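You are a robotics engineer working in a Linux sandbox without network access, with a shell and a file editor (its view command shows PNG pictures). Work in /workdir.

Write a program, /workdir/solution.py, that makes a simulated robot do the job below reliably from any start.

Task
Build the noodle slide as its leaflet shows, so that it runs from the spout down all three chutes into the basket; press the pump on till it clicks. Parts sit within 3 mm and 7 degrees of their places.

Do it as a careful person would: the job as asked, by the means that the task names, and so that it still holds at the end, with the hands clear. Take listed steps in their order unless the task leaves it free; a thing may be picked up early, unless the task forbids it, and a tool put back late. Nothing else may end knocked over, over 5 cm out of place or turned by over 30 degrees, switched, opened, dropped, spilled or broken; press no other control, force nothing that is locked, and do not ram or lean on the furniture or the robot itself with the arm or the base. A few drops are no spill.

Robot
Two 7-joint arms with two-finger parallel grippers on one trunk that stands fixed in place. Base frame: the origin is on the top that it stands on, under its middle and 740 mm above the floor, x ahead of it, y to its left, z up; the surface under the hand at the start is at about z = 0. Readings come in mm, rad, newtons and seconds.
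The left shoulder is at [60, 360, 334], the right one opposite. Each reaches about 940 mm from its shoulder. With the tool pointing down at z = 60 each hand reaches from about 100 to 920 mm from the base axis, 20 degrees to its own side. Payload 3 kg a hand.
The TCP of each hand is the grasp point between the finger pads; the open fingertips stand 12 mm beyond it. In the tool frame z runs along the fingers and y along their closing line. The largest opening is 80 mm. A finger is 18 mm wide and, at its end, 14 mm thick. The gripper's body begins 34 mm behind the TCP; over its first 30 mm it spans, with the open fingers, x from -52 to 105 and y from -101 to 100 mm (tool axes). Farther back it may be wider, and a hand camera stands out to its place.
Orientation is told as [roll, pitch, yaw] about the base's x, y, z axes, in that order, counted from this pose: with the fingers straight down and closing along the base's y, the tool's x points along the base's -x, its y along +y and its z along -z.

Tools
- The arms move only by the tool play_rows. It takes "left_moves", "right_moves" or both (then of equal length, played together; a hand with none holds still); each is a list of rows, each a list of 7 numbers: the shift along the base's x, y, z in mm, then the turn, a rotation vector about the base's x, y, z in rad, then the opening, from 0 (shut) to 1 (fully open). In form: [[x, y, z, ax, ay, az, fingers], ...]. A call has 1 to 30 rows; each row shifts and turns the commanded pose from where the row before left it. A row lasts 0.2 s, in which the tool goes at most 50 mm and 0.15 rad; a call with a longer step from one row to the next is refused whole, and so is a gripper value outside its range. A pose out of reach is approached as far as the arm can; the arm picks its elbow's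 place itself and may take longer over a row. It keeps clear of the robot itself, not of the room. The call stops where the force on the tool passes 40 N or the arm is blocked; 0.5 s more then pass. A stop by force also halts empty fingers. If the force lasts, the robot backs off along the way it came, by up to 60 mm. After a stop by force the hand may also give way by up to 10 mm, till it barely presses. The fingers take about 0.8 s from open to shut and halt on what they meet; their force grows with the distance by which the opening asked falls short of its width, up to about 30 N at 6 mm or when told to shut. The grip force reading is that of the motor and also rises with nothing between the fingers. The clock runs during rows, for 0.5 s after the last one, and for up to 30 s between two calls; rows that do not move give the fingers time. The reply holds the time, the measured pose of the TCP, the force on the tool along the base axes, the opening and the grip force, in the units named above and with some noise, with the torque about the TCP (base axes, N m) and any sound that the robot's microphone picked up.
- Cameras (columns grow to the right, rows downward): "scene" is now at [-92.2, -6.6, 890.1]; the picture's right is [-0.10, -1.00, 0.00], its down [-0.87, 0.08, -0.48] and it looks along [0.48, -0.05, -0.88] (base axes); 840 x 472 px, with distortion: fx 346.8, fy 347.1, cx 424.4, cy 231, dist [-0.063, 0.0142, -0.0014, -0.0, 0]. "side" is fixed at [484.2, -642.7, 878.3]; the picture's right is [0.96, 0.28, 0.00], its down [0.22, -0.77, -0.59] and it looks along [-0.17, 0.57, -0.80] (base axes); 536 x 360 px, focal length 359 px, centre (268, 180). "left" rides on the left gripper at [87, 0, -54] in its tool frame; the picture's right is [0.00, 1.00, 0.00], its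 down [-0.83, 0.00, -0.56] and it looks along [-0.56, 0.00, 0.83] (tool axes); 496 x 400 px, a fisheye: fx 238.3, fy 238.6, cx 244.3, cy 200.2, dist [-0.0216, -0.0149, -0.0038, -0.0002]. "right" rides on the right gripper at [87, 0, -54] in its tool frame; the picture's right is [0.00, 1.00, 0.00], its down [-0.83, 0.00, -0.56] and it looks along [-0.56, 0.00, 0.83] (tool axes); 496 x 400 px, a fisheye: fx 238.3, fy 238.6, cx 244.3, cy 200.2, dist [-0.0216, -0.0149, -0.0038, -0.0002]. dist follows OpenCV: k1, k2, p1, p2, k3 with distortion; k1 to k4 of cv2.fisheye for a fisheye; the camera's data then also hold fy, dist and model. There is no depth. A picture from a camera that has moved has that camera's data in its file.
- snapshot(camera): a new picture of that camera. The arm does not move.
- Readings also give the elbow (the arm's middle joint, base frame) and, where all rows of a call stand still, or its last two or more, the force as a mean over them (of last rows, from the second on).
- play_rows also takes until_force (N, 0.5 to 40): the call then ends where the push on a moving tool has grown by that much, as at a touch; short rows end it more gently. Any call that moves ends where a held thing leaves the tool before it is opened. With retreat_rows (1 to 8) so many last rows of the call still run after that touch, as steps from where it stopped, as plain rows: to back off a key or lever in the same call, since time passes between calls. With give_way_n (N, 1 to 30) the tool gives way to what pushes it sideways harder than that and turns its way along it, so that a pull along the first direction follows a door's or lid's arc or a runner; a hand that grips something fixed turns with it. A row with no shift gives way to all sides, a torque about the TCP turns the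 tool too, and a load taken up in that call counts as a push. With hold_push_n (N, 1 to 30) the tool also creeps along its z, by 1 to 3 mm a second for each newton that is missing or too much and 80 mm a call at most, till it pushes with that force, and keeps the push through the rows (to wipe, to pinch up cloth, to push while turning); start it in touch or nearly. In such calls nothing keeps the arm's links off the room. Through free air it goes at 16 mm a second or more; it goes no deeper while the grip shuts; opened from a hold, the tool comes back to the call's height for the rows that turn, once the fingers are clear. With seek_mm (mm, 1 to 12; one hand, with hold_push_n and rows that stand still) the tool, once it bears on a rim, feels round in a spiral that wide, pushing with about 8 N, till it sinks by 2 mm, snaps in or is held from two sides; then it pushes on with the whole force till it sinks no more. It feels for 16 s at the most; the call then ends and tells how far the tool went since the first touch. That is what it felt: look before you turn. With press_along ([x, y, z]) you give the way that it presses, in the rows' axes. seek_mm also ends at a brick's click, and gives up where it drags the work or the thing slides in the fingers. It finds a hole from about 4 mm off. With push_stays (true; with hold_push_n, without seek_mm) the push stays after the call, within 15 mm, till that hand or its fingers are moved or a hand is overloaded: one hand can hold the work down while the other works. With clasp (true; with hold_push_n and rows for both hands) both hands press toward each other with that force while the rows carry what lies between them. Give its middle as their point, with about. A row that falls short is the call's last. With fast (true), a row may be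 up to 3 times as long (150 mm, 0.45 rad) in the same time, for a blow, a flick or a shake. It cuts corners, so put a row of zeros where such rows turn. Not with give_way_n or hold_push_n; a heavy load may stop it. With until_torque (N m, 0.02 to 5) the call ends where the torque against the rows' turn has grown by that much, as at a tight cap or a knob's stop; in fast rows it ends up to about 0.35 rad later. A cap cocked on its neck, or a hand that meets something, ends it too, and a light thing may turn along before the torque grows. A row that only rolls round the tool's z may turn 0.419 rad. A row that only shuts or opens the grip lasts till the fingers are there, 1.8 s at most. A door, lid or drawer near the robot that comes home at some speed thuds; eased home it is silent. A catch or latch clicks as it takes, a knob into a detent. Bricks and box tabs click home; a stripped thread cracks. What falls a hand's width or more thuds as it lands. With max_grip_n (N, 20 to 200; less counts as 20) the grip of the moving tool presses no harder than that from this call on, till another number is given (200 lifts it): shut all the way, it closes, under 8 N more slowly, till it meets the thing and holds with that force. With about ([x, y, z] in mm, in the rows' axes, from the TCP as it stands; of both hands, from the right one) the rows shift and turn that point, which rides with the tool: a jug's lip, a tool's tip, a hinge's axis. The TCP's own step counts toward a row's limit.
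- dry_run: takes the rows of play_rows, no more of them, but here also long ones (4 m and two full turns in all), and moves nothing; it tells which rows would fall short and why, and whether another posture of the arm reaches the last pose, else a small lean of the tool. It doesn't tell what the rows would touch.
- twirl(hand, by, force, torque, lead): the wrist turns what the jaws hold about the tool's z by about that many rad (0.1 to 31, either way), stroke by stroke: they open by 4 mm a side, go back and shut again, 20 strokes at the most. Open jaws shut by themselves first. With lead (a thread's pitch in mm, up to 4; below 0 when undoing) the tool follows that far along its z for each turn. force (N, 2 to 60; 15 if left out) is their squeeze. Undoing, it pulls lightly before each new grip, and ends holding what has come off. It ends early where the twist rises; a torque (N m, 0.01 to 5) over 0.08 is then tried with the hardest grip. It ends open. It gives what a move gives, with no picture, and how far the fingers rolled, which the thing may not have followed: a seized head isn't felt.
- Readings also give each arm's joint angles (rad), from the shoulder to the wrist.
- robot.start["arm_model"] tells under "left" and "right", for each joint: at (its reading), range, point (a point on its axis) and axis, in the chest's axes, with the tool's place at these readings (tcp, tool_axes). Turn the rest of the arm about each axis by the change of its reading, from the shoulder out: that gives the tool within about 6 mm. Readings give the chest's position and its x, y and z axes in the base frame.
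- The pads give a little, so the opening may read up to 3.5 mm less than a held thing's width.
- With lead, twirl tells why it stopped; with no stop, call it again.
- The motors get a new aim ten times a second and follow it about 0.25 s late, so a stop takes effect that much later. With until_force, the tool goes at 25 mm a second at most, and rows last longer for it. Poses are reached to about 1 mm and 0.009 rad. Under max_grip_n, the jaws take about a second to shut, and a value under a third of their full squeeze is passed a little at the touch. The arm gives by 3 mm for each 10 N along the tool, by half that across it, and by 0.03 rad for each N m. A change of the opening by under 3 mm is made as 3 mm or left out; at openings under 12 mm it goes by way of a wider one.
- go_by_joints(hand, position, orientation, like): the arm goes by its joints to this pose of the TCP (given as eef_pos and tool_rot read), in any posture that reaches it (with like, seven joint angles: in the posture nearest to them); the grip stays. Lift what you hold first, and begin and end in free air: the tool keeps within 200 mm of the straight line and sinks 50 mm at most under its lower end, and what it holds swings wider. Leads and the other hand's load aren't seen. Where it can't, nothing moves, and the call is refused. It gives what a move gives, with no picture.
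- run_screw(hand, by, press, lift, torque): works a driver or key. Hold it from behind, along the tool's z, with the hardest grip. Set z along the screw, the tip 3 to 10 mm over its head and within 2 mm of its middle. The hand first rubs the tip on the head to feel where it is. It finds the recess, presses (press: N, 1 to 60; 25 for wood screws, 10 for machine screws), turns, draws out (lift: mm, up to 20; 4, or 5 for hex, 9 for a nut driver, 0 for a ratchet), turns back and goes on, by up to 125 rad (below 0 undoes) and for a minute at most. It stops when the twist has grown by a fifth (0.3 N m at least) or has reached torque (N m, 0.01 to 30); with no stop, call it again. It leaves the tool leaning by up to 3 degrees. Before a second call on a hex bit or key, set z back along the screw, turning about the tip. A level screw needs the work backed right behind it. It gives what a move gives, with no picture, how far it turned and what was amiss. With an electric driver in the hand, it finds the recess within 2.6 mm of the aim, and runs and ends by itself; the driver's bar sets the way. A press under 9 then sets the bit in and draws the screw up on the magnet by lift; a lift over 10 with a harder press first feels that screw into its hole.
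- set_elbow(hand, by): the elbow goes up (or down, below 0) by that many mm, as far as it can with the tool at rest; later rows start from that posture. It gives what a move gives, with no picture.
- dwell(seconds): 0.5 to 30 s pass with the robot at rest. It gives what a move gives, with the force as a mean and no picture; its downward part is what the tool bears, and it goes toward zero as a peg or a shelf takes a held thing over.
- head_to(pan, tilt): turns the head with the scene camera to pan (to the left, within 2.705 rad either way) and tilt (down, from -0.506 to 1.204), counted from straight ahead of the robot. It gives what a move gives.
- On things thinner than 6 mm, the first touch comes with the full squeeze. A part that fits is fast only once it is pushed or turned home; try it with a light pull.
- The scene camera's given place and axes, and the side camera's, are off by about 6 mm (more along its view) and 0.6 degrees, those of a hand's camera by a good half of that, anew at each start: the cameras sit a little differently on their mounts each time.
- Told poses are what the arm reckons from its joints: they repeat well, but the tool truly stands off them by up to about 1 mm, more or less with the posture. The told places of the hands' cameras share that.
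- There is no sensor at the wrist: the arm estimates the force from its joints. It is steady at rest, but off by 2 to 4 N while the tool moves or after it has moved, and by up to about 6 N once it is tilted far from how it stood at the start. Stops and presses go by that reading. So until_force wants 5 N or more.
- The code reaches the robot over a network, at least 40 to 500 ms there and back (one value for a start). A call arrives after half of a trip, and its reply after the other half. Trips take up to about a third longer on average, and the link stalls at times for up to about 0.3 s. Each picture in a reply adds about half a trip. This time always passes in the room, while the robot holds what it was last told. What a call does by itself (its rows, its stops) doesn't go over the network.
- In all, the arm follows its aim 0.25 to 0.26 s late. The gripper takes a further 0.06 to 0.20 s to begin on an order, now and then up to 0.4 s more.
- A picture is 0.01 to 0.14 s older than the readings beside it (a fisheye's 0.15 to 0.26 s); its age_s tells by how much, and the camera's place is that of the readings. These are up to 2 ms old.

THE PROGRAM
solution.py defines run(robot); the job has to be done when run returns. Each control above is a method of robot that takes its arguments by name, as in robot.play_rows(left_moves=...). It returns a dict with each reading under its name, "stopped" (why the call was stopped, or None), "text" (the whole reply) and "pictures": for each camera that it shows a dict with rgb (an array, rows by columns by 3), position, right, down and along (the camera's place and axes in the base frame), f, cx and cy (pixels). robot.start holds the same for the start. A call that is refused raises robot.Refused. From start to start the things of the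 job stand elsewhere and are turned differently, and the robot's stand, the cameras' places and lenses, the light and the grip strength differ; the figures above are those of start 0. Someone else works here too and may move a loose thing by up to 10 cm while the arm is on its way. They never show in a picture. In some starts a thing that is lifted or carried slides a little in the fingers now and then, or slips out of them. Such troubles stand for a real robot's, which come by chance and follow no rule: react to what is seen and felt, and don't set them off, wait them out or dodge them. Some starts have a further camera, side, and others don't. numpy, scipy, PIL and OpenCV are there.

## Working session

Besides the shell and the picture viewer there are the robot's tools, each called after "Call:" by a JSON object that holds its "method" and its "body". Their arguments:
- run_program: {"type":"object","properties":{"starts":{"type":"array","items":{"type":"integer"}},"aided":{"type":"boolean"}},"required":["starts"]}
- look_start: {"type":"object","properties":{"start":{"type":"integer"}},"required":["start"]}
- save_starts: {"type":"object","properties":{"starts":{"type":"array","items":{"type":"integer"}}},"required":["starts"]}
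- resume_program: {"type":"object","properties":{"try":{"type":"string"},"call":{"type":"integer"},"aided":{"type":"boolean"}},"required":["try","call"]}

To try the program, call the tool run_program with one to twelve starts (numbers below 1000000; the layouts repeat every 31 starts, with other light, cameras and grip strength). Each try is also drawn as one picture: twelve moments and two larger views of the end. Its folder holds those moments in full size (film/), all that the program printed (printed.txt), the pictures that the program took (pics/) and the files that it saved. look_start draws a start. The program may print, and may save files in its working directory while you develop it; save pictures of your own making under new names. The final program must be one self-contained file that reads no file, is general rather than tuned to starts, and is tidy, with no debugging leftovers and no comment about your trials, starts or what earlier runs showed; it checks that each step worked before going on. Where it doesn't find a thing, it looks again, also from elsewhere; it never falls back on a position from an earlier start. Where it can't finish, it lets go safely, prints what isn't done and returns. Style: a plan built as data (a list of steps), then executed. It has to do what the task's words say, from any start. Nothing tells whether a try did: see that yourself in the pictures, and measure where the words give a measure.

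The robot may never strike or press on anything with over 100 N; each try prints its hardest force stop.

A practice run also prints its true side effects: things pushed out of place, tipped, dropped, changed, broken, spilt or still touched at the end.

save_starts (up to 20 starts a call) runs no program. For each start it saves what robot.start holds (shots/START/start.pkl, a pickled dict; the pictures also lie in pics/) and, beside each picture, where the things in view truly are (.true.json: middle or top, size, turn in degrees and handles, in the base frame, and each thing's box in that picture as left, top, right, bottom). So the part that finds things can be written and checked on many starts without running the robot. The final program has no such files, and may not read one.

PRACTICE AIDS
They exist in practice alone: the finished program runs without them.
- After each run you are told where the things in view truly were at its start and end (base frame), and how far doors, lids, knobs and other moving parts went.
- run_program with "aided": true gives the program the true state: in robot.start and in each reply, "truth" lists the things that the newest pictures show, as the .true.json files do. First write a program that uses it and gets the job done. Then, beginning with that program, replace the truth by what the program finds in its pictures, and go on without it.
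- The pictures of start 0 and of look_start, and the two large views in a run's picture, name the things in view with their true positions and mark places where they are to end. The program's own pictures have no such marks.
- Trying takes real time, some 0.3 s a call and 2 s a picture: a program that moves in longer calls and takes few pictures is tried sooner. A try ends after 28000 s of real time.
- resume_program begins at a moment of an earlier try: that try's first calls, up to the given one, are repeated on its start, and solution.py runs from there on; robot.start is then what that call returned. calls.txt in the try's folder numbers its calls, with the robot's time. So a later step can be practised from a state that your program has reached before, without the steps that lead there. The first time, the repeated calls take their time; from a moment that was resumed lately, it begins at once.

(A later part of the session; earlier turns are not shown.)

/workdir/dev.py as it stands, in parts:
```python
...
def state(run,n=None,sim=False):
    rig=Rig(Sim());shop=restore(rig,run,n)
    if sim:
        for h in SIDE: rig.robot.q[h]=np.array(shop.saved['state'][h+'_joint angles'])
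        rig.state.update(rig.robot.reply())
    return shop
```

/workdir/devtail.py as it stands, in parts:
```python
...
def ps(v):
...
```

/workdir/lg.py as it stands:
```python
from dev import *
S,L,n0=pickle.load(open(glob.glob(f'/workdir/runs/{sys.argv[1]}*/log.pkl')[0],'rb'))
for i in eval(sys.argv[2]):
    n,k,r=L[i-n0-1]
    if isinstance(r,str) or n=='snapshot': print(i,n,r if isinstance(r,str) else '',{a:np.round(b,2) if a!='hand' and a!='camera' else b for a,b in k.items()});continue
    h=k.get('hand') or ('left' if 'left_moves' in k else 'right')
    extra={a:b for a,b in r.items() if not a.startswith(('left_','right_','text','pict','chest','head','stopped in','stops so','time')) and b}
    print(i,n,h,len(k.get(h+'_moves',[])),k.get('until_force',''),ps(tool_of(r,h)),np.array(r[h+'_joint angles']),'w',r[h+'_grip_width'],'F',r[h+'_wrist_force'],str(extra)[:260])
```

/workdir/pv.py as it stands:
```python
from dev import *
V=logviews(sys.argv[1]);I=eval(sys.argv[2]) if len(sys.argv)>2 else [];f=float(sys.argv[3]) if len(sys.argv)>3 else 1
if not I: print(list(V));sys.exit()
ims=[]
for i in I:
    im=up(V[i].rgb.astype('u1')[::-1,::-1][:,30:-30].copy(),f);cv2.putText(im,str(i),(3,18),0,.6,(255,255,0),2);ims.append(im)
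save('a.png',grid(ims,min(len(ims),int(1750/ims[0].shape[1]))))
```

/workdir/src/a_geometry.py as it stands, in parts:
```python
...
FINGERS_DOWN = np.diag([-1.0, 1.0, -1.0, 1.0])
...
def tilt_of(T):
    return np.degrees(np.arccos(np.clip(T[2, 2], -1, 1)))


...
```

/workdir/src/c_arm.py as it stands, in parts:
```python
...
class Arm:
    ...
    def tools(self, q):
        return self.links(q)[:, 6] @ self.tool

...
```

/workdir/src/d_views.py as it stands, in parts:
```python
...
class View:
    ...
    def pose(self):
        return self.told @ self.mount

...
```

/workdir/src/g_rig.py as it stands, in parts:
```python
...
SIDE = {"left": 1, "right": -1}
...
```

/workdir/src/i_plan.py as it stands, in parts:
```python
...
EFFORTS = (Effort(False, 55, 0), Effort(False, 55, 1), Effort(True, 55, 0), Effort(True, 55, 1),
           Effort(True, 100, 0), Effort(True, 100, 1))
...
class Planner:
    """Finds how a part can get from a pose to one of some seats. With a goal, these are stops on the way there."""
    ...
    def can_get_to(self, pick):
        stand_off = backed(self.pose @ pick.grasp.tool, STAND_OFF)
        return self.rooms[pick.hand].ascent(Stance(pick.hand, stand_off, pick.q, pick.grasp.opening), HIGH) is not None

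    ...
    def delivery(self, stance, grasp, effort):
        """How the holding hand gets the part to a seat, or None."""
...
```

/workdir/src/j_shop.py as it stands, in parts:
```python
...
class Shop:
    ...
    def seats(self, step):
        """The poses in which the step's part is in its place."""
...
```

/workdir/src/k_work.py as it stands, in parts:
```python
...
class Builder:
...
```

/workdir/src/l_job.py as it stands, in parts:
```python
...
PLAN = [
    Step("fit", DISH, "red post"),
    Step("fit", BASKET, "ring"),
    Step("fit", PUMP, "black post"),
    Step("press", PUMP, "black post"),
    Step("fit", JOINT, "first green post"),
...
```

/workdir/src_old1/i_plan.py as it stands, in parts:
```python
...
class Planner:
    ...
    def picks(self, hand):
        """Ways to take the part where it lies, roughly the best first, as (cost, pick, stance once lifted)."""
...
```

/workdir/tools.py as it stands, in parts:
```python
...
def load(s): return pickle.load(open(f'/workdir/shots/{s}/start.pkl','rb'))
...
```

```bash
cd /workdir && export OMP_NUM_THREADS=1 OPENBLAS_NUM_THREADS=1; cat why.py why2.py t13.py t15.py; cat > w3.py <<'EOF'
from dev import *
shop=state(sys.argv[1],int(sys.argv[2]),sim=True);B=Builder(shop);step=PLAN[int(sys.argv[3])]
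for part in [p for p in shop.loose if p.kind is step.kind]:
    P=Planner(shop,part,part.pose,shop.seats(step));print(ps(part.pose))
    for fine in (False,True):
      for h in SIDE:
        ks=sorted(P.picks(h,fine),key=lambda p:p.cost);print(h,fine,len(ks))
        for k in ks[:int(sys.argv[4])]:
            d=P.delivery(k.lifted,k.grasp,EFFORTS[0])
            print('  %.1f'%k.cost,ps(part.pose@k.grasp.tool),'lean %.0f'%k.grasp.lean,k.q,P.can_get_to(k),d and (round(d.cost,1),d.q))
EOF
python w3.py 022_start93 46 0 8
```

```text
from t15 import *
from why2 import gaps
def reasons(pl,hand,fine,show=0):
    C=collections.Counter();room=pl.rooms[hand];part=pl.part;n=0
    for grasp in grasps_of(pl.kind,part.pose,fine):
        tool=part.pose@grasp.tool;tilt=tilt_of(tool@FINGERS_DOWN)
        if tilt>=62: continue
        short=depth_in_floor(pl.kind,part.pose,grasp)/-tool[2,2]
        if short>=5: C['floor']+=1;continue
        grasp=replace(grasp,tool=backed(grasp.tool,short));tool=part.pose@grasp.tool;o=grasp.opening
        coming=[backed(tool,d) for d in (15,30,50,STAND_OFF)];going=[raised(tool,z) for z in (20,40,LIFT)]
        if not fits_round(pl.kind,grasp): C['self']+=1;continue
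        if room.hand_gap(tool,o)<2: C['gap']+=1;continue
        if any(room.hand_gap(t,o)<2 for t in coming+going): C['gapway']+=1;continue
        (Q,),(ok,)=room.arm.postures(tool)
        if not ok.any(): C['noIK']+=1;continue
        if not room.postures(tool,o,margin=0 if fine else 10):
            C['links']+=1;q=max(Q[ok],key=lambda q:min(room.arm.slack(q)*100-6,room.link_gap(q,[tool],o)))
            if n<show: n+=1;print('    ',ps(tool),'lean %.0f'%grasp.lean,q,'slack %.2f'%room.arm.slack(q),gaps(room,q,tool,o))
            continue
        p=pl.pick_by(hand,grasp,0 if fine else 10)
        if not p: C['follow']+=1;continue
        if not pl.can_get_to(p): C['ascent']+=1;continue
        C['ok lean%.0f'%(round(grasp.lean/15)*15)]+=1
    return dict(C)
if __name__=='__main__':
  for r,k in eval(sys.argv[1]):
    shop,B,st=upto(r,k)
    for part in [p for p in shop.loose if p.kind is st.kind]:
        pl=Planner(shop,part,part.pose,shop.seats(st));print(r,st,ps(part.pose),part.middle.round())
        for hand in SIDE: print('  ',hand,reasons(pl,hand,True,int(sys.argv[2]) if len(sys.argv)>2 else 0))
from t15 import *
def gaps(self,q,tool,opening):
    balls,radii=self.arm.balls(q),self.arm.ball_radius;moving=self.arm.ball_link>1;c,s=balls[:,moving],radii[moving];L=self.arm.ball_link
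    d,i=self.tree.query(c,distance_upper_bound=200);d=d-s;k=np.unravel_index(d.argmin(),d.shape)
    out='cloud %.0f(l%d@%s) '%(d.min(),L[moving][k[1]],self.tree.data[min(i[k],len(self.tree.data)-1)].round())
    out+='floor %.0f '%((c[...,2]-s).min()-self.floor)+'bnd %.0f '%min((c[...,:2]-s[:,None]-self.bounds[0]).min(),(self.bounds[1]-c[...,:2]-s[:,None]).min())
    D=(np.linalg.norm(c[:,:,None]-self.far_balls,axis=3)-s[:,None]-self.far_berth)[0];k=np.unravel_index(D.argmin(),D.shape);out+='far %.0f(l%d-f%d) '%(D.min(),L[moving][k[0]],L[k[1]])
    o=box_distances(apply(inv(tool),balls[0][self.near]),hand_boxes(opening))-self.arm.berth[self.near];out+='own %.0f(b%d) '%(o.min(),o.argmin())
    o=box_distances(apply(inv(tool),self.far_balls),hand_boxes(opening))-self.far_berth;out+='handfar %.0f(b%d) '%(o.min(),o.argmin())
    return out
if __name__=='__main__':
 for r,k in eval(sys.argv[1]):
  shop,B,st=upto(r,k)
  for part in [p for p in shop.loose if p.kind is st.kind]:
   pl=B.planner(part,st);print(ps(part.pose))
   for hand in SIDE:
    room,pose=pl.rooms[hand],part.pose;ground=np.clip(part.skin[:,2].min(),0,FLOOR)+2;n=0
    for grasp in grasps_of(part.kind,pose):
        tool=pose@grasp.tool;o=grasp.width+LEEWAY
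        if tilt_of(tool@FINGERS_DOWN)>62: continue
        heights=apply(tool,box_corners(hand_boxes(o)))[:,2]
        if max(0.0,ground-heights.min(),FLOOR+2-heights[:8*len(PALM_BOXES)].min())/-tool[2,2]>5 or not fits_round(part.kind,grasp) or room.hand_gap(tool,o)<2: continue
        (Q,),(ok,)=room.arm.postures(tool)
        if ok.any() and n<5:
            n+=1;q=max(Q[ok],key=lambda q:min(room.arm.slack(q)*100,room.link_gap(q,[tool],o)))
            print(' ',hand,ps(tool),q,'slack %.2f'%room.arm.slack(q),gaps(room,q,tool,o))
from t15 import *
for r in eval(sys.argv[1]):
    shop=getworld(r);B=Builder(shop);line=str(r)
    for st in STEPS:
        if B.is_done(st): continue
        t0=time.process_time();NOTES.clear()
        try:
            part,pick=B.choose(st);e=NOTES[-1][-1] if NOTES else '0'
            if e!='0' or tilt_of(part.pose)>5: line+=' %s:%s%s'%(st.kind.name[:2],pick.hand[0],e)
        except Trouble as e:
            part=[p for p in shop.loose if p.kind is st.kind][0];line+=' %s%d:FAIL%s'%(st.kind.name[:2],STEPS.index(st),ps(part.pose))
        dt=time.process_time()-t0
        if dt>15: line+='(%s %.0fs)'%(st.kind.name[:2],dt)
        shop.loose.remove(part);part.pose=shop.seats(st)[0];shop.stacks[st.site].append(part)
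    print(line,flush=True)
from dev import *
STEPS=[s for s in PLAN if s.action=='fit']
def getworld(r): return world(r) if isinstance(r,int) else state(*r.split(':')[:1],*map(int,r.split(':')[1:]),sim=True)
def upto(r,k):
    shop=getworld(r);B=Builder(shop)
    for st in STEPS[:k]:
        if B.is_done(st): continue
        part=min([p for p in shop.loose if p.kind is st.kind],key=lambda part: tilt_of(part.pose) // 10 * 1000 + np.linalg.norm(part.middle - shop.basin.middle))
        shop.loose.remove(part);part.pose=shop.seats(st)[0];shop.stacks[st.site].append(part)
    return shop,B,STEPS[k]
(368.4 -279.4 7.9 y-0.3 t0.0)
left False 59
  3.9 (368.4 -279.4 43.4 y119.7 t0.0) lean 0 [ 1.12  0.76  0.    1.52 -0.    0.86 -3.07] True (np.float64(0.3), array([ 0.82,  0.17,  0.  ,  2.55, -0.  ,  0.43, -3.28]))
  3.9 (368.4 -279.4 43.4 y104.7 t0.0) lean 0 [ 1.12  0.76  0.    1.52 -0.    0.86 -3.33] True (np.float64(0.3), array([ 0.82,  0.17,  0.  ,  2.55, -0.  ,  0.43, -1.97]))
  3.9 (368.4 -279.4 43.4 y-150.3 t0.0) lean 0 [ 1.12  0.76  0.    1.52 -0.    0.86 -1.5 ] True (np.float64(0.3), array([ 0.82,  0.17,  0.  ,  2.55, -0.  ,  0.43, -1.71]))
  3.9 (368.4 -279.4 43.4 y-135.3 t0.0) lean 0 [ 1.12  0.76  0.    1.52 -0.    0.86 -1.24] True (np.float64(0.3), array([ 0.82,  0.17,  0.  ,  2.55, -0.  ,  0.43, -1.45]))
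  3.9 (368.4 -279.4 43.4 y-120.3 t0.0) lean 0 [ 1.12  0.76  0.    1.52 -0.    0.86 -0.98] True (np.float64(0.3), array([ 0.82,  0.17,  0.  ,  2.55, -0.  ,  0.43, -1.19]))
  3.9 (368.4 -279.4 43.4 y-105.3 t0.0) lean 0 [ 1.12  0.76  0.    1.52 -0.    0.86 -0.72] True (np.float64(0.3), array([ 0.82,  0.17,  0.  ,  2.55, -0.  ,  0.43, -0.92]))
  3.9 (368.4 -279.4 43.4 y-60.3 t0.0) lean 0 [ 1.12  0.76  0.    1.52 -0.    0.86  0.07] True (np.float64(0.3), array([ 0.82,  0.17,  0.  ,  2.55, -0.  ,  0.43, -0.14]))
  3.9 (368.4 -279.4 43.4 y-90.3 t0.0) lean 0 [ 1.12  0.76  0.    1.52 -0.    0.86 -0.45] True (np.float64(0.3), array([ 0.82,  0.17,  0.  ,  2.55, -0.  ,  0.43, -0.66]))
right False 57
  1.5 (368.4 -279.4 43.4 y-120.3 t0.0) lean 0 [ 2.35  0.35 -1.87  2.92  0.83  0.46  1.79] True (np.float64(0.4), array([ 0.89,  0.26, -0.  ,  2.41, -0.  ,  0.48,  1.32]))
  1.6 (368.4 -279.4 43.4 y-135.3 t0.0) lean 0 [-1.88  0.32  1.92  2.93 -0.78  0.44 -3.14] False (np.float64(0.7), array([ 0.89,  0.26, -0.  ,  2.41, -0.  ,  0.48, -1.55]))
  1.6 (368.4 -279.4 43.4 y-105.3 t0.0) lean 0 [ 2.39  0.32 -1.92  2.93  0.78  0.44  1.57] True (np.float64(0.5), array([ 0.89,  0.26, -0.  ,  2.41, -0.  ,  0.48,  1.06]))
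  1.6 (368.4 -279.4 43.4 y-150.3 t0.0) lean 0 [-1.88  0.32  1.92  2.93 -0.77  0.44 -2.88] False (np.float64(0.7), array([ 0.89,  0.26, -0.  ,  2.41, -0.  ,  0.48, -1.29]))
  1.6 (368.4 -279.4 43.4 y119.7 t0.0) lean 0 [-1.88  0.32  1.92  2.93 -0.77  0.44 -1.31] False (np.float64(0.7), array([ 0.89,  0.26, -0.  ,  2.41, -0.  ,  0.48,  0.28]))
  1.6 (368.4 -279.4 43.4 y-90.3 t0.0) lean 0 [ 2.39  0.32 -1.92  2.93  0.77  0.44  1.31] True (np.float64(0.5), array([ 0.89,  0.26, -0.  ,  2.41, -0.  ,  0.48,  0.8 ]))
  1.6 (368.4 -279.4 43.4 y-60.3 t0.0) lean 0 [ 2.39  0.32 -1.92  2.93  0.77  0.44  0.78] True (np.float64(0.5), array([ 0.89,  0.26, -0.  ,  2.41, -0.  ,  0.48,  0.28]))
  1.6 (368.4 -279.4 43.4 y104.7 t0.0) lean 0 [-1.88  0.32  1.92  2.93 -0.77  0.44 -1.05] False (np.float64(0.7), array([ 0.89,  0.26, -0.  ,  2.41, -0.  ,  0.48, -1.03]))
left True 150
  3.9 (368.4 -279.4 43.4 y127.2 t0.0) lean 0 [ 1.12  0.76  0.    1.52 -0.    0.86 -2.94] True (np.float64(0.3), array([ 0.82,  0.17,  0.  ,  2.55, -0.  ,  0.43, -3.15]))
  3.9 (368.4 -279.4 43.4 y119.7 t0.0) lean 0 [ 1.12  0.76  0.    1.52 -0.    0.86 -3.07] True (np.float64(0.3), array([ 0.82,  0.17,  0.  ,  2.55, -0.  ,  0.43, -3.28]))
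  3.9 (368.4 -279.4 43.4 y112.2 t0.0) lean 0 [ 1.12  0.76  0.    1.52 -0.    0.86 -3.2 ] True (np.float64(0.3), array([ 0.82,  0.17,  0.  ,  2.55, -0.  ,  0.43, -1.84]))
  3.9 (368.4 -279.4 43.4 y104.7 t0.0) lean 0 [ 1.12  0.76  0.    1.52 -0.    0.86 -3.33] True (np.float64(0.3), array([ 0.82,  0.17,  0.  ,  2.55, -0.  ,  0.43, -1.97]))
  3.9 (368.4 -279.4 43.4 y-150.3 t0.0) lean 0 [ 1.12  0.76  0.    1.52 -0.    0.86 -1.5 ] True (np.float64(0.3), array([ 0.82,  0.17,  0.  ,  2.55, -0.  ,  0.43, -1.71]))
  3.9 (368.4 -279.4 43.4 y-142.8 t0.0) lean 0 [ 1.12  0.76  0.    1.52 -0.    0.86 -1.37] True (np.float64(0.3), array([ 0.82,  0.17,  0.  ,  2.55, -0.  ,  0.43, -1.58]))
  3.9 (368.4 -279.4 43.4 y-135.3 t0.0) lean 0 [ 1.12  0.76  0.    1.52 -0.    0.86 -1.24] True (np.float64(0.3), array([ 0.82,  0.17,  0.  ,  2.55, -0.  ,  0.43, -1.45]))
  3.9 (368.4 -279.4 43.4 y-127.8 t0.0) lean 0 [ 1.12  0.76  0.    1.52 -0.    0.86 -1.11] True (np.float64(0.3), array([ 0.82,  0.17,  0.  ,  2.55, -0.  ,  0.43, -1.32]))
right True 150
  1.5 (368.4 -279.4 43.4 y-120.3 t0.0) lean 0 [ 2.35  0.35 -1.87  2.92  0.83  0.46  1.79] True (np.float64(0.4), array([ 0.89,  0.26, -0.  ,  2.41, -0.  ,  0.48,  1.32]))
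  1.5 (368.4 -279.4 43.4 y-127.8 t0.0) lean 0 [-1.86  0.34  1.89  2.93 -0.8   0.45 -3.25] False (np.float64(0.7), array([ 0.89,  0.26, -0.  ,  2.41, -0.  ,  0.48, -1.69]))
  1.5 (368.4 -279.4 43.4 y-112.8 t0.0) lean 0 [ 2.37  0.34 -1.89  2.93  0.8   0.45  1.68] True (np.float64(0.4), array([ 0.89,  0.26, -0.  ,  2.41, -0.  ,  0.48,  1.19]))
  1.6 (368.4 -279.4 43.4 y-135.3 t0.0) lean 0 [-1.88  0.32  1.92  2.93 -0.78  0.44 -3.14] False (np.float64(0.7), array([ 0.89,  0.26, -0.  ,  2.41, -0.  ,  0.48, -1.55]))
  1.6 (368.4 -279.4 43.4 y-105.3 t0.0) lean 0 [ 2.39  0.32 -1.92  2.93  0.78  0.44  1.57] True (np.float64(0.5), array([ 0.89,  0.26, -0.  ,  2.41, -0.  ,  0.48,  1.06]))
  1.6 (368.4 -279.4 43.4 y-150.3 t0.0) lean 0 [-1.88  0.32  1.92  2.93 -0.77  0.44 -2.88] False (np.float64(0.7), array([ 0.89,  0.26, -0.  ,  2.41, -0.  ,  0.48, -1.29]))
  1.6 (368.4 -279.4 43.4 y-142.8 t0.0) lean 0 [-1.88  0.32  1.92  2.93 -0.77  0.44 -3.01] False (np.float64(0.7), array([ 0.89,  0.26, -0.  ,  2.41, -0.  ,  0.48, -1.42]))
  1.6 (368.4 -279.4 43.4 y127.2 t0.0) lean 0 [-1.88  0.32  1.92  2.93 -0.77  0.44 -1.44] False (np.float64(0.7), array([ 0.89,  0.26, -0.  ,  2.41, -0.  ,  0.48,  0.15]))
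```

```bash
cd /workdir && export OMP_NUM_THREADS=1 OPENBLAS_NUM_THREADS=1; cat > w2.py <<'EOF'
from dev import *
D,G=pickle.load(open('moves.pkl','rb'))
def met(g):
    A=ARMS[g['h']];q1=g['like'] if g['q1'] is None else g['q1'];T=A.tools(np.linspace(g['q0'],q1,40));P=T[:,:3,3];a,b=P[0],P[-1]
    t=np.clip((P-a)@(b-a)/((b-a)@(b-a)+1e-9),0,1);dev=np.linalg.norm(P-a-t[:,None]*(b-a),axis=1).max();sink=min(a[2],b[2])-P[:,2].min()
    tilt=[tilt_of(x@FINGERS_DOWN) for x in T]
    return dev,sink,max(tilt),max(tilt[0],tilt[-1]),np.abs(q1-g['q0'])[2]
ok=[(met(g),g) for g in G if g['q1'] is not None and not g['msg']]
for k in (0,1,4):
  for m,g in sorted(ok,key=lambda x:-x[0][k])[:7]: print('ok',k,g['run'],g['i'],'held' if g['gf']>5 else '',np.round(m,1),g['q0'],g['q1'])
print('held ok',sum(g['gf']>5 for m,g in ok))
n=0
for g in G:
    if g['q1'] is None and (g['run']!='022_start93' or g['i']<100) and g['i'] not in range(503,520): print('bad',g['run'],g['i'],'held' if g['gf']>5 else '',np.round(met(g),1),g['q0'],g['like'])
EOF
python w2.py
```

```text
ok 0 022_start93 49  [254.3 246.6  47.4   4.2   2.5] [ 0.07 -0.72 -0.03  2.56 -0.07  1.24 -2.56] [ 2.48  1.03 -2.49  2.54  0.55  1.53  1.78]
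ok 0 018_start36 393  [234.4 216.5  52.9   8.1   2.6] [-1.61  0.99  2.62  2.57 -0.4   1.64 -2.93] [-0.27 -0.72 -0.    2.42  0.    1.44 -0.27]
ok 0 020_start35 175  [233.3 209.8  43.2   0.2   2.3] [-0.27 -0.72 -0.    2.43 -0.01  1.44 -0.27] [-1.13  0.86  2.34  2.39 -0.58  1.46 -3.27]
ok 0 022_start100 98  [231.9 231.5  28.   28.    2.3] [-1.33  0.83  2.25  2.52 -0.72  0.81 -0.01] [ 0.4  -0.18 -0.    2.06 -0.08  1.46 -1.95]
ok 0 018_start36 142  [225.6 212.8  48.   44.9   2. ] [-1.9   0.96  2.03  2.32 -0.05  1.49 -1.68] [-0.43 -0.65 -0.01  2.38 -0.    1.42 -0.44]
ok 0 022_start93 448  [222.4 194.9  36.5   4.    2.2] [-0.28 -0.72  0.    2.43  0.01  1.44 -0.28] [-1.16  0.72  2.25  2.3  -0.53  1.31 -3.36]
ok 0 022_start102 188  [221.3 220.7  35.6   5.    2.2] [ 0.73 -0.54 -0.24  2.41 -0.12  1.26 -3.16] [ 1.99  0.85 -2.39  2.44  0.48  1.36 -2.28]
ok 1 022_start93 49  [254.3 246.6  47.4   4.2   2.5] [ 0.07 -0.72 -0.03  2.56 -0.07  1.24 -2.56] [ 2.48  1.03 -2.49  2.54  0.55  1.53  1.78]
ok 1 022_start100 98  [231.9 231.5  28.   28.    2.3] [-1.33  0.83  2.25  2.52 -0.72  0.81 -0.01] [ 0.4  -0.18 -0.    2.06 -0.08  1.46 -1.95]
ok 1 022_start102 188  [221.3 220.7  35.6   5.    2.2] [ 0.73 -0.54 -0.24  2.41 -0.12  1.26 -3.16] [ 1.99  0.85 -2.39  2.44  0.48  1.36 -2.28]
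ok 1 018_start36 393  [234.4 216.5  52.9   8.1   2.6] [-1.61  0.99  2.62  2.57 -0.4   1.64 -2.93] [-0.27 -0.72 -0.    2.42  0.    1.44 -0.27]
ok 1 018_start36 142  [225.6 212.8  48.   44.9   2. ] [-1.9   0.96  2.03  2.32 -0.05  1.49 -1.68] [-0.43 -0.65 -0.01  2.38 -0.    1.42 -0.44]
ok 1 020_start35 175  [233.3 209.8  43.2   0.2   2.3] [-0.27 -0.72 -0.    2.43 -0.01  1.44 -0.27] [-1.13  0.86  2.34  2.39 -0.58  1.46 -3.27]
ok 1 022_start93 452  [208.  207.9  34.2   4.1   2.2] [-1.16  0.72  2.25  2.31 -0.54  1.31 -3.37] [ 0.85 -0.61  0.04  2.47  0.08  1.33  0.86]
ok 4 018_start36 393  [234.4 216.5  52.9   8.1   2.6] [-1.61  0.99  2.62  2.57 -0.4   1.64 -2.93] [-0.27 -0.72 -0.    2.42  0.    1.44 -0.27]
ok 4 022_start101 244  [203.5 195.9  55.7  24.9   2.5] [-0.65 -0.48 -0.02  2.25 -0.01  1.37 -0.67] [-2.52  1.    2.51  2.49 -0.53  1.99 -3.15]
ok 4 022_start93 49  [254.3 246.6  47.4   4.2   2.5] [ 0.07 -0.72 -0.03  2.56 -0.07  1.24 -2.56] [ 2.48  1.03 -2.49  2.54  0.55  1.53  1.78]
ok 4 022_start102 207  [213.9 189.8  37.1   0.2   2.4] [-0.27 -0.72 -0.    2.43  0.    1.44 -0.27] [-1.45  0.65  2.36  2.31 -0.45  1.34  0.65]
ok 4 020_start67 491  [211.7 205.8  40.4   0.1   2.3] [-0.43 -0.65 -0.01  2.38 -0.01  1.41 -0.44] [-2.65  0.83  2.33  2.37 -0.57  1.44 -3.29]
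ok 4 020_start35 175  [233.3 209.8  43.2   0.2   2.3] [-0.27 -0.72 -0.    2.43 -0.01  1.44 -0.27] [-1.13  0.86  2.34  2.39 -0.58  1.46 -3.27]
ok 4 022_start101 101  [161.4 149.2  18.9  18.9   2.3] [0.88 0.03 0.31 1.94 0.07 0.91 1.34] [ 2.15  0.5  -2.02  2.18  0.6   0.92 -0.38]
held ok 91
bad 018_start36 191  [228.4   0.    5.    5.    0. ] [-0.27 -0.72 -0.    2.42  0.    1.44 -0.27] [ 1.17  0.8   0.02  0.72  0.02  1.55 -0.5 ]
bad 020_start67 501 held [252.9 249.5  46.    0.1   2.4] [-2.44  1.01  2.41  2.33 -0.61  1.66  0.19] [-0.44 -0.65  0.    2.38  0.    1.41 -0.44]
bad 022_start93 58 held [250.9 229.6  52.3   0.2   2.4] [ 2.32  1.14 -2.41  2.52  0.65  1.63  1.67] [-0.27 -0.72 -0.    2.42 -0.    1.44 -0.27]
bad 022_start93 59 held [144.7 137.9  64.3  52.4   1.6] [ 2.32  1.14 -2.41  2.52  0.65  1.63  1.67] [ 0.78 -0.46 -0.85  2.12  0.12  2.15  1.3 ]
bad 022_start93 61 held [251.2 242.7  49.4   0.3   2.5] [ 2.21  1.03 -2.52  2.49  0.52  1.59  1.52] [-0.27 -0.72 -0.    2.42 -0.    1.44 -0.27]
bad 022_start93 63 held [180.8 178.4  53.5  35.6   2.2] [ 1.65  0.7  -2.21  2.08  0.24  2.08  0.97] [-0.27 -0.72 -0.    2.42 -0.    1.44 -0.27]
bad 022_start93 64 held [78.3 77.2 57.4 50.1  1.1] [ 1.65  0.7  -2.21  2.08  0.24  2.08  0.97] [ 0.77 -0.33 -1.07  1.95  0.05  2.17  0.66]
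bad 022_start93 66 held [176.7 174.2  52.4  35.5   2.2] [ 1.62  0.68 -2.19  2.06  0.24  2.07  0.98] [-0.27 -0.72 -0.    2.42 -0.    1.44 -0.27]
bad 022_start93 68 held [141.2 140.   52.1  43.4   2. ] [ 1.47  0.5  -2.05  1.96  0.16  2.15  0.86] [-0.27 -0.72 -0.    2.42 -0.    1.44 -0.27]
bad 022_start93 69 held [36.7 35.2 54.8 52.   0.7] [ 1.47  0.5  -2.05  1.96  0.16  2.15  0.86] [ 0.95 -0.23 -1.3   1.85  0.    2.24  0.84]
bad 022_start93 71 held [143.3 141.7  52.5  43.3   2.1] [ 1.48  0.52 -2.05  1.96  0.18  2.16  0.86] [-0.27 -0.72 -0.    2.42 -0.    1.44 -0.27]
bad 022_start93 72 held [60.6 59.3 54.5 46.7  1.1] [ 1.48  0.52 -2.05  1.96  0.18  2.16  0.86] [ 0.65 -0.26 -0.99  1.93  0.07  2.13  0.47]
bad 022_start93 74 held [145.7 143.4  53.   43.3   2.1] [ 1.49  0.53 -2.05  1.96  0.19  2.17  0.87] [-0.27 -0.72 -0.    2.42 -0.    1.44 -0.27]
bad 022_start93 75 held [60.5 59.8 55.  47.3  1.1] [ 1.49  0.53 -2.05  1.96  0.19  2.17  0.87] [ 0.66 -0.26 -1.    1.93  0.08  2.14  0.47]
bad 022_start93 77 held [147.1 144.5  53.3  43.3   2.1] [ 1.5   0.55 -2.06  1.97  0.2   2.17  0.87] [-0.27 -0.72 -0.    2.42 -0.    1.44 -0.27]
bad 022_start93 79 held [83.9 83.6 54.4 53.5  1.9] [ 1.4   0.16 -1.89  1.85  0.1   2.28  0.64] [-0.27 -0.72 -0.    2.42 -0.    1.44 -0.27]
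bad 022_start93 80 held [38.5 37.1 54.7 53.5  1. ] [ 1.4   0.16 -1.89  1.85  0.1   2.28  0.64] [ 0.57 -0.32 -0.91  1.97  0.07  2.05  0.25]
bad 022_start93 82 held [95.8 95.  55.4 53.3  1.9] [ 1.42  0.24 -1.92  1.88  0.15  2.28  0.61] [-0.27 -0.72 -0.    2.42 -0.    1.44 -0.27]
bad 022_start93 84 held [75.8 75.5 55.6 55.1  1.8] [ 1.32  0.15 -1.81  1.84  0.14  2.3   0.52] [-0.27 -0.72 -0.    2.42 -0.    1.44 -0.27]
bad 022_start93 85 held [15.3 15.1 56.1 55.1  0.6] [ 1.32  0.15 -1.81  1.84  0.14  2.3   0.52] [ 0.85 -0.19 -1.23  1.86  0.09  2.21  0.38]
bad 022_start93 87 held [84.  83.4 56.  55.   1.8] [ 1.35  0.2  -1.84  1.85  0.16  2.3   0.49] [-0.27 -0.72 -0.    2.42 -0.    1.44 -0.27]
bad 022_start93 88 held [36.9 36.  56.4 55.   1. ] [ 1.35  0.2  -1.84  1.85  0.16  2.3   0.49] [ 0.54 -0.3  -0.89  1.97  0.1   2.06  0.18]
bad 022_start93 90 held [94.6 93.2 57.  55.1  1.9] [ 1.38  0.26 -1.88  1.88  0.19  2.31  0.46] [-0.27 -0.72 -0.    2.42 -0.    1.44 -0.27]
bad 022_start93 91 held [40.1 39.  57.6 55.1  1. ] [ 1.38  0.26 -1.88  1.88  0.19  2.31  0.46] [ 0.56 -0.29 -0.91  1.96  0.11  2.09  0.18]
bad 022_start93 93 held [98.1 96.3 57.2 55.   1.9] [ 1.39  0.28 -1.89  1.89  0.2   2.31  0.45] [-0.27 -0.72 -0.    2.42 -0.    1.44 -0.27]
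bad 022_start93 94 held [17.9 17.3 59.  56.4  0.5] [ 1.39  0.28 -1.89  1.89  0.2   2.31  0.45] [ 1.09 -0.3  -1.39  1.86  0.08  2.26  0.6 ]
bad 022_start93 96 held [99.3 97.4 57.3 55.   1.9] [ 1.4   0.29 -1.9   1.89  0.2   2.31  0.45] [-0.27 -0.72 -0.    2.42 -0.    1.44 -0.27]
bad 022_start93 97 held [41.2 40.6 58.1 55.   1. ] [ 1.4   0.29 -1.9   1.89  0.2   2.31  0.45] [ 0.57 -0.28 -0.91  1.96  0.12  2.1   0.18]
bad 022_start93 99 held [100.3  98.3  57.6  55.1   1.9] [ 1.4   0.29 -1.9   1.89  0.21  2.32  0.45] [-0.27 -0.72 -0.    2.42 -0.    1.44 -0.27]
```

```bash
cd /workdir && export OMP_NUM_THREADS=1 OPENBLAS_NUM_THREADS=1; awk '$1>=88' runs/022_start98/notes.txt | cut -c1-150 | head -42; echo; awk '$1>=46' runs/022_start100/notes.txt | grep -v "basin seen" | cut -c1-150 | sed -n 15,75p
```

```text
88    lowered [0.6 0.7 0.1 -0.1 -0.1 0.2] [-1.2 -0.3 4.2]
91    basin seen <0.2 0.1 -0.4|-0.0 0.2 0.1> 0.37
91    placed <0.0 -0.4 -0.5|0.2 -0.0 -1.0> 0.40
91 STEP fit pump (black post) 0
91 effort 1
91 pick right (311.5 -354.8 28.6 y29.0 t90.3) (323.8 -350.9 34.6 y27.0 t21.3) 75.00
94    loose seen <1.0 3.6 -0.0|-0.3 0.0 0.3> 0.33 3.54
94 TROUBLE the pump is not where it was
106 pump (309.9 -351.2 27.8 y15.0 t90.0) 0.38 4
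106 STEP fit pump (black post) 0
106 effort 1
106 pick right (309.9 -351.2 27.8 y15.0 t90.0) (322.1 -347.3 34.1 y27.1 t21.1) 75.00
108    loose seen <0.0 0.2 0.1|0.2 0.4 0.8> 0.38 0.03
108 pump (309.9 -351.1 27.8 y15.4 t90.1) 0.38 5
111    gripped pump 39.40 <-0.0 0.7 -0.4|0.0 -0.1 0.1> [-2.3 0.6 -0.1]
112    stop: stopped in row 12 (right hand): the held thing left the tool; the commanded pose is now th
113    held seen (7.5 1.5 -8.4 y-0.8 t44.2) 0.12 108
113 TROUBLE the pump is not in the fingers as it should be
113 STEP fit pump (black post) 0
113 hand over (400.0 -77.8 230.0 y148.5 t45.0) (384.0 -67.1 248.4 y155.3 t45.0)
117 TROUBLE the pump is not in the fingers as it should be
135    basin seen <-0.6 -0.9 -0.5|-0.1 0.2 -0.2> 0.36
135 pump (272.0 -319.9 29.8 y60.8 t91.9) 0.44 3
135 STEP fit pump (black post) 0
135 TROUBLE no pump can be taken
147    basin seen <0.1 0.4 0.3|0.0 -0.0 0.1> 0.34
147 STEP fit pump (black post) 0
147 TROUBLE no pump can be taken
159    basin seen <0.5 -0.1 -0.0|0.0 0.0 0.0> 0.33
159 STEP fit pump (black post) 0
159 TROUBLE no pump can be taken
169 STEP fit pump (black post) 0
169 TROUBLE no pump can be taken
180    blind climb right (418.8 -518.8 237.3 y119.6 t4.1) [-0.4 -0.4 -0.1 2.7 -0.1 0.7 -2.4]
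184 STEP fit pump (black post) 0
184 TROUBLE no pump can be taken
196 STEP fit pump (black post) 0
196 TROUBLE no pump can be taken
206 STEP fit pump (black post) 0
206 TROUBLE no pump can be taken

46 riser (465.7 -405.1 8.1 y-1.8 t0.0) 0.35 6
46 basin (368.8 -5.0 0.3 y-91.7 t0.0) 0.37 <0.0 0.0 0.0|0.0 0.0 0.0> <-1.1 -0.4 -0.4|-0.3 0.0 -0.2> <2.4 0.5 3.4|0.1 -0.1 0.1>
46 STEP fit dish (red post) 0
46 effort 1
46 pick right (529.4 -337.3 14.2 y-18.7 t71.3) (534.4 -337.0 18.0 y2.9 t3.7) 75.00
49    loose seen <0.3 -0.1 -0.5|0.8 -1.9 1.9> 0.44 0.44
49 dish (529.6 -337.3 13.4 y-17.2 t70.9) 0.44 6
52    gripped dish 26.80 <0.0 -1.2 -0.5|-0.1 -0.0 0.1> [0.1 0.6 -0.1]
54    held seen <0.2 -1.6 -0.4|-8.1 -0.5 -2.7> 0.43 1
54 hand over (400.0 -175.0 230.0 y119.4 t51.4) (393.5 -163.6 256.3 y-56.8 t23.0)
55    stop: stopped in row 8 (right hand): the held thing left the tool; the commanded pose is now the
55 TROUBLE the right hand ended 198 mm and 85 degrees short (stopped in row 8 (right hand): the held thing left the tool; the commanded pose is now th
68 dish (532.1 -394.5 14.1 y-63.4 t69.6) 0.47 4
68 STEP fit dish (red post) 0
68 pick right (532.1 -394.5 14.1 y-63.4 t69.6) (553.9 -420.9 29.2 y-61.8 t41.0) 30.00
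73    loose seen <-0.3 -0.4 0.7|-0.2 -1.2 1.0> 0.50 0.48
73 dish (531.9 -394.9 14.1 y-69.6 t68.8) 0.45 5
76    gripped dish 51.80 <-1.6 -0.1 0.0|-0.0 0.3 -0.1> [2.2 1.5 0.6]
78    held seen <-2.8 -0.1 3.0|1.8 7.9 3.0> 0.46 24
82    held seen <2.9 -1.7 -1.4|-11.8 -10.4 -10.9> 0.44 24
83    socket 0.28
83 deliver right (376.5 23.3 75.2 y80.9 t28.1)
85    held seen <0.1 -0.1 -0.3|-1.5 -0.4 -2.0> 0.47 1
88    stop: stopped in row 6 (right hand): the force on the tool changed by as much as was asked; the 
88    lowered [-0.1 0.2 11.5 0.2 0.1 -0.0] [3.0 -0.2 0.8]
92    placed <-0.0 -0.0 0.2|-0.2 -0.1 -0.7> 0.35
95    placed <-0.1 -0.2 0.2|-0.2 -0.2 -0.1> 0.45
95 STEP fit basket (ring) 0
95 pick right (455.7 -234.8 8.0 y75.1 t0.0) (481.4 -209.0 49.0 y135.1 t12.5) 12.50
100    loose seen <-0.0 0.1 0.4|-0.1 -0.0 0.3> 0.37 0.38
100 basket (455.5 -234.7 8.2 y74.9 t0.0) 0.35 6
103    gripped basket 2.90 <-0.2 0.8 -0.7|-0.6 -0.1 -0.1> [0.1 -1.7 5.7]
105    held seen <0.1 0.0 -1.2|1.9 0.1 -0.0> 0.35 1
105 deliver right (340.7 89.4 44.6 y118.4 t15.0)
107    held seen <0.2 -0.0 -0.1|-0.0 -0.1 0.2> 0.29 24
110    lowered [0.6 0.2 -0.5 0.1 0.3 -0.1] [1.3 -1.6 5.8]
113    placed <0.1 -0.3 -0.4|0.1 0.1 -0.5> 0.39
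113 STEP fit pump (black post) 0
113 effort 3
113 pick left (243.4 -361.3 28.7 y147.8 t90.4) (234.0 -356.2 30.6 y150.9 t10.3) 97.50
118 TROUBLE the left hand ended 69 mm and 0 degrees short (None)
135 STEP fit pump (black post) 0
135 effort 3
135 pick left (243.4 -361.3 28.7 y147.8 t90.4) (239.8 -359.6 30.7 y150.4 t7.5) 90.00
136 TROUBLE the left hand ended 56 mm and 29 degrees short (None)
148 STEP fit pump (black post) 0
148 effort a
148 pick left (243.4 -361.3 28.7 y147.8 t90.4) (224.2 -350.7 30.5 y151.4 t16.4) 105.00
150 TROUBLE the left hand ended 38 mm and 0 degrees short (None)
162 STEP fit pump (black post) 0
162 effort a
162 pick left (243.4 -361.3 28.7 y147.8 t90.4) (213.3 -344.5 30.4 y151.4 t16.4) 105.00
164 TROUBLE the left hand ended 53 mm and 1 degrees short (None)
176 STEP fit pump (black post) 0
176 effort a
176 pick left (243.4 -361.3 28.7 y147.8 t90.4) (208.1 -341.5 30.3 y151.4 t16.4) 105.00
178 TROUBLE the left hand ended 72 mm and 0 degrees short (None)
190 STEP fit pump (black post) 0
190 TROUBLE no pump can be taken
201 STEP fit pump (black post) 0
201 TROUBLE no pump can be taken
```

```bash
cd /workdir && export OMP_NUM_THREADS=1 OPENBLAS_NUM_THREADS=1; python lg.py 022_start100 "[114,115,116,117,118,136,149,150,163,164]" | cut -c1-420; python lg.py 022_start98 "range(109,118)" | cut -c1-300; python pv.py 022_start98 "[108,113,116,117]" 1
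```

```text
114 play_rows right 9  (356.9 98.5 400.4 y118.4 t15.3) [ 0.7   0.12  0.27  1.71  0.08  1.55 -1.11] w 18.7 F [1.4, -0.6, 0.7] {"right joints allow a turn about the tool's z of": [3.142, -2.443]}
115 go_by_joints right 0  (379.7 -450.3 450.4 y-0.0 t0.4) [-0.27 -0.72 -0.01  2.42  0.    1.44 -0.27] w 18.7 F [-0.4, 2.5, 1.5] {}
116 play_rows left 2  (380.1 449.7 450.7 y-0.1 t0.4) [-0.26 -0.72 -0.01  2.43 -0.    1.44 -0.27] w 48.1 F [0.9, -1.5, -0.3] {"left joints allow a turn about the tool's z of": [4.538, -3.491]}
117 play_rows left 30  (337.1 -186.1 239.2 y164.0 t10.9) [ 0.58  0.46  0.62  1.75 -0.34  1.22 -2.1 ] w 48.1 F [1.1, -0.3, 0.4] {"left joints allow a turn about the tool's z of": [1.92, -4.363]}
118 play_rows left 10  (247.2 -340.6 161.5 y151.0 t10.2) [ 0.7   1.24  1.2   1.1  -1.04  1.57 -1.95] w 48.1 F [0.7, 0.2, 2.0] {'left hand out of reach, approached as far as the arm can': 'row 7 (row 7: the arm would meet the other arm; short by 34.0 mm and 0.0 rad)', "left joints allow a turn about the tool's z of": [1.745, 0.0]}
136 play_rows left 17  (246.3 -334.6 143.8 y179.3 t3.2) [ 0.55  1.33  1.34  1.32 -1.26  1.47 -1.34] w 48.1 F [0.7, 0.3, 1.7] {'left hand out of reach, approached as far as the arm can': 'row 11 (row 11: the arm would meet the other arm; short by 7.0 mm and 0.052 rad)', "left joints allow a turn about the tool's z of": [2.269, -0.349]}
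149 play_rows left 30  (337.7 -186.7 191.3 y164.8 t15.9) [ 0.56  0.6   0.64  1.68 -0.33  1.27 -2.1 ] w 48.1 F [1.8, -0.7, 0.4] {"left joints allow a turn about the tool's z of": [1.92, -4.363]}
150 play_rows left 9  (241.9 -349.5 130.1 y151.6 t16.4) [ 1.01  1.14  0.6   0.88 -0.43  1.51 -2.18] w 48.1 F [1.1, 0.5, 0.6] {'left hand out of reach, approached as far as the arm can': 'row 7 (row 7: the arm would meet the other arm; short by 20.0 mm and 0.0 rad)', "left joints allow a turn about the tool's z of": [1.571, 0.0]}
163 play_rows left 30  (328.1 -181.6 236.9 y164.6 t15.9) [ 0.57  0.51  0.64  1.68 -0.27  1.33 -2.12] w 48.1 F [1.0, -0.2, 1.0] {"left joints allow a turn about the tool's z of": [1.92, -4.363]}
164 play_rows left 10  (227.4 -351.0 149.2 y151.2 t16.9) [ 0.88  1.28  1.06  0.84 -0.84  1.65 -2.05] w 48.1 F [-0.8, -0.5, 1.5] {'left hand out of reach, approached as far as the arm can': 'row 7 (row 7: the arm would meet the other arm; short by 11.0 mm and 0.0 rad)', "left joints allow a turn about the tool's z of": [1.571, -0.175]}
109 play_rows right 2  (342.4 -354.7 90.3 y27.4 t21.1) [-0.05 -0.03  0.03  2.85  0.17  0.68 -0.65] w 53.8 F [0.4, 2.6, 0.4] {"right joints allow a turn about the tool's z of": [2.618, -2.967]}
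110 play_rows right 14 10 (322.0 -346.7 34.5 y26.8 t21.1) [-0.03  0.16  0.06  2.88  0.27  0.46 -0.7 ] w 53.8 F [-2.2, 0.3, -0.3] {"right joints allow a turn about the tool's z of": [2.967, -3.84]}
111 play_rows right 2  (322.0 -346.7 34.6 y26.8 t21.1) [-0.03  0.16  0.06  2.88  0.27  0.46 -0.7 ] w 39.4 F [-2.3, 0.6, -0.1] {"right joints allow a turn about the tool's z of": [2.967, -3.84]}
112 play_rows right 12 15 (322.1 -346.3 89.8 y26.7 t21.0) [-0.04 -0.08  0.04  2.92  0.21  0.66 -0.64] w 23.8 F [-0.3, 1.3, -0.5] {'stopped': 'stopped in row 12 (right hand): the held thing left the tool; the commanded pose is now the measured one', "right joints allow a turn about the tool's z of": 
113 snapshot  {'camera': 'right'}
114 play_rows right 25  (399.8 -77.6 229.7 y148.5 t45.0) [ 0.39  0.09  0.06  2.27  0.64  1.35 -2.48] w 0.0 F [-1.8, 2.1, -1.6] {"right joints allow a turn about the tool's z of": [4.538, -1.047]}
115 play_rows left 2  (379.7 512.6 450.2 y0.1 t0.3) [-0.39 -0.65 -0.04  2.38 -0.03  1.41 -0.42] w 53.8 F [2.4, -0.7, -0.2] {"left joints allow a turn about the tool's z of": [4.363, -3.665]}
116 go_by_joints left 0  (341.4 -42.4 399.8 y155.3 t45.2) [ 1.02 -0.47 -0.05  2.59 -0.9   0.42 -1.88] w 53.8 F [3.6, -1.9, 0.7] {}
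117 play_rows left 5  (340.9 -42.0 298.2 y155.5 t44.8) [ 0.81 -0.27  0.09  2.62 -1.36  0.24 -1.4 ] w 53.8 F [2.0, -0.2, 0.9] {"left joints allow a turn about the tool's z of": [2.269, -3.491]}Traceback (most recent call last):
  File "/workdir/pv.py", line 6, in <module>
    im=up(V[i].rgb.astype('u1')[::-1,::-1][:,30:-30].copy(),f);cv2.putText(im,str(i),(3,18),0,.6,(255,255,0),2);ims.append(im)
          ~^^^
KeyError: 116
```

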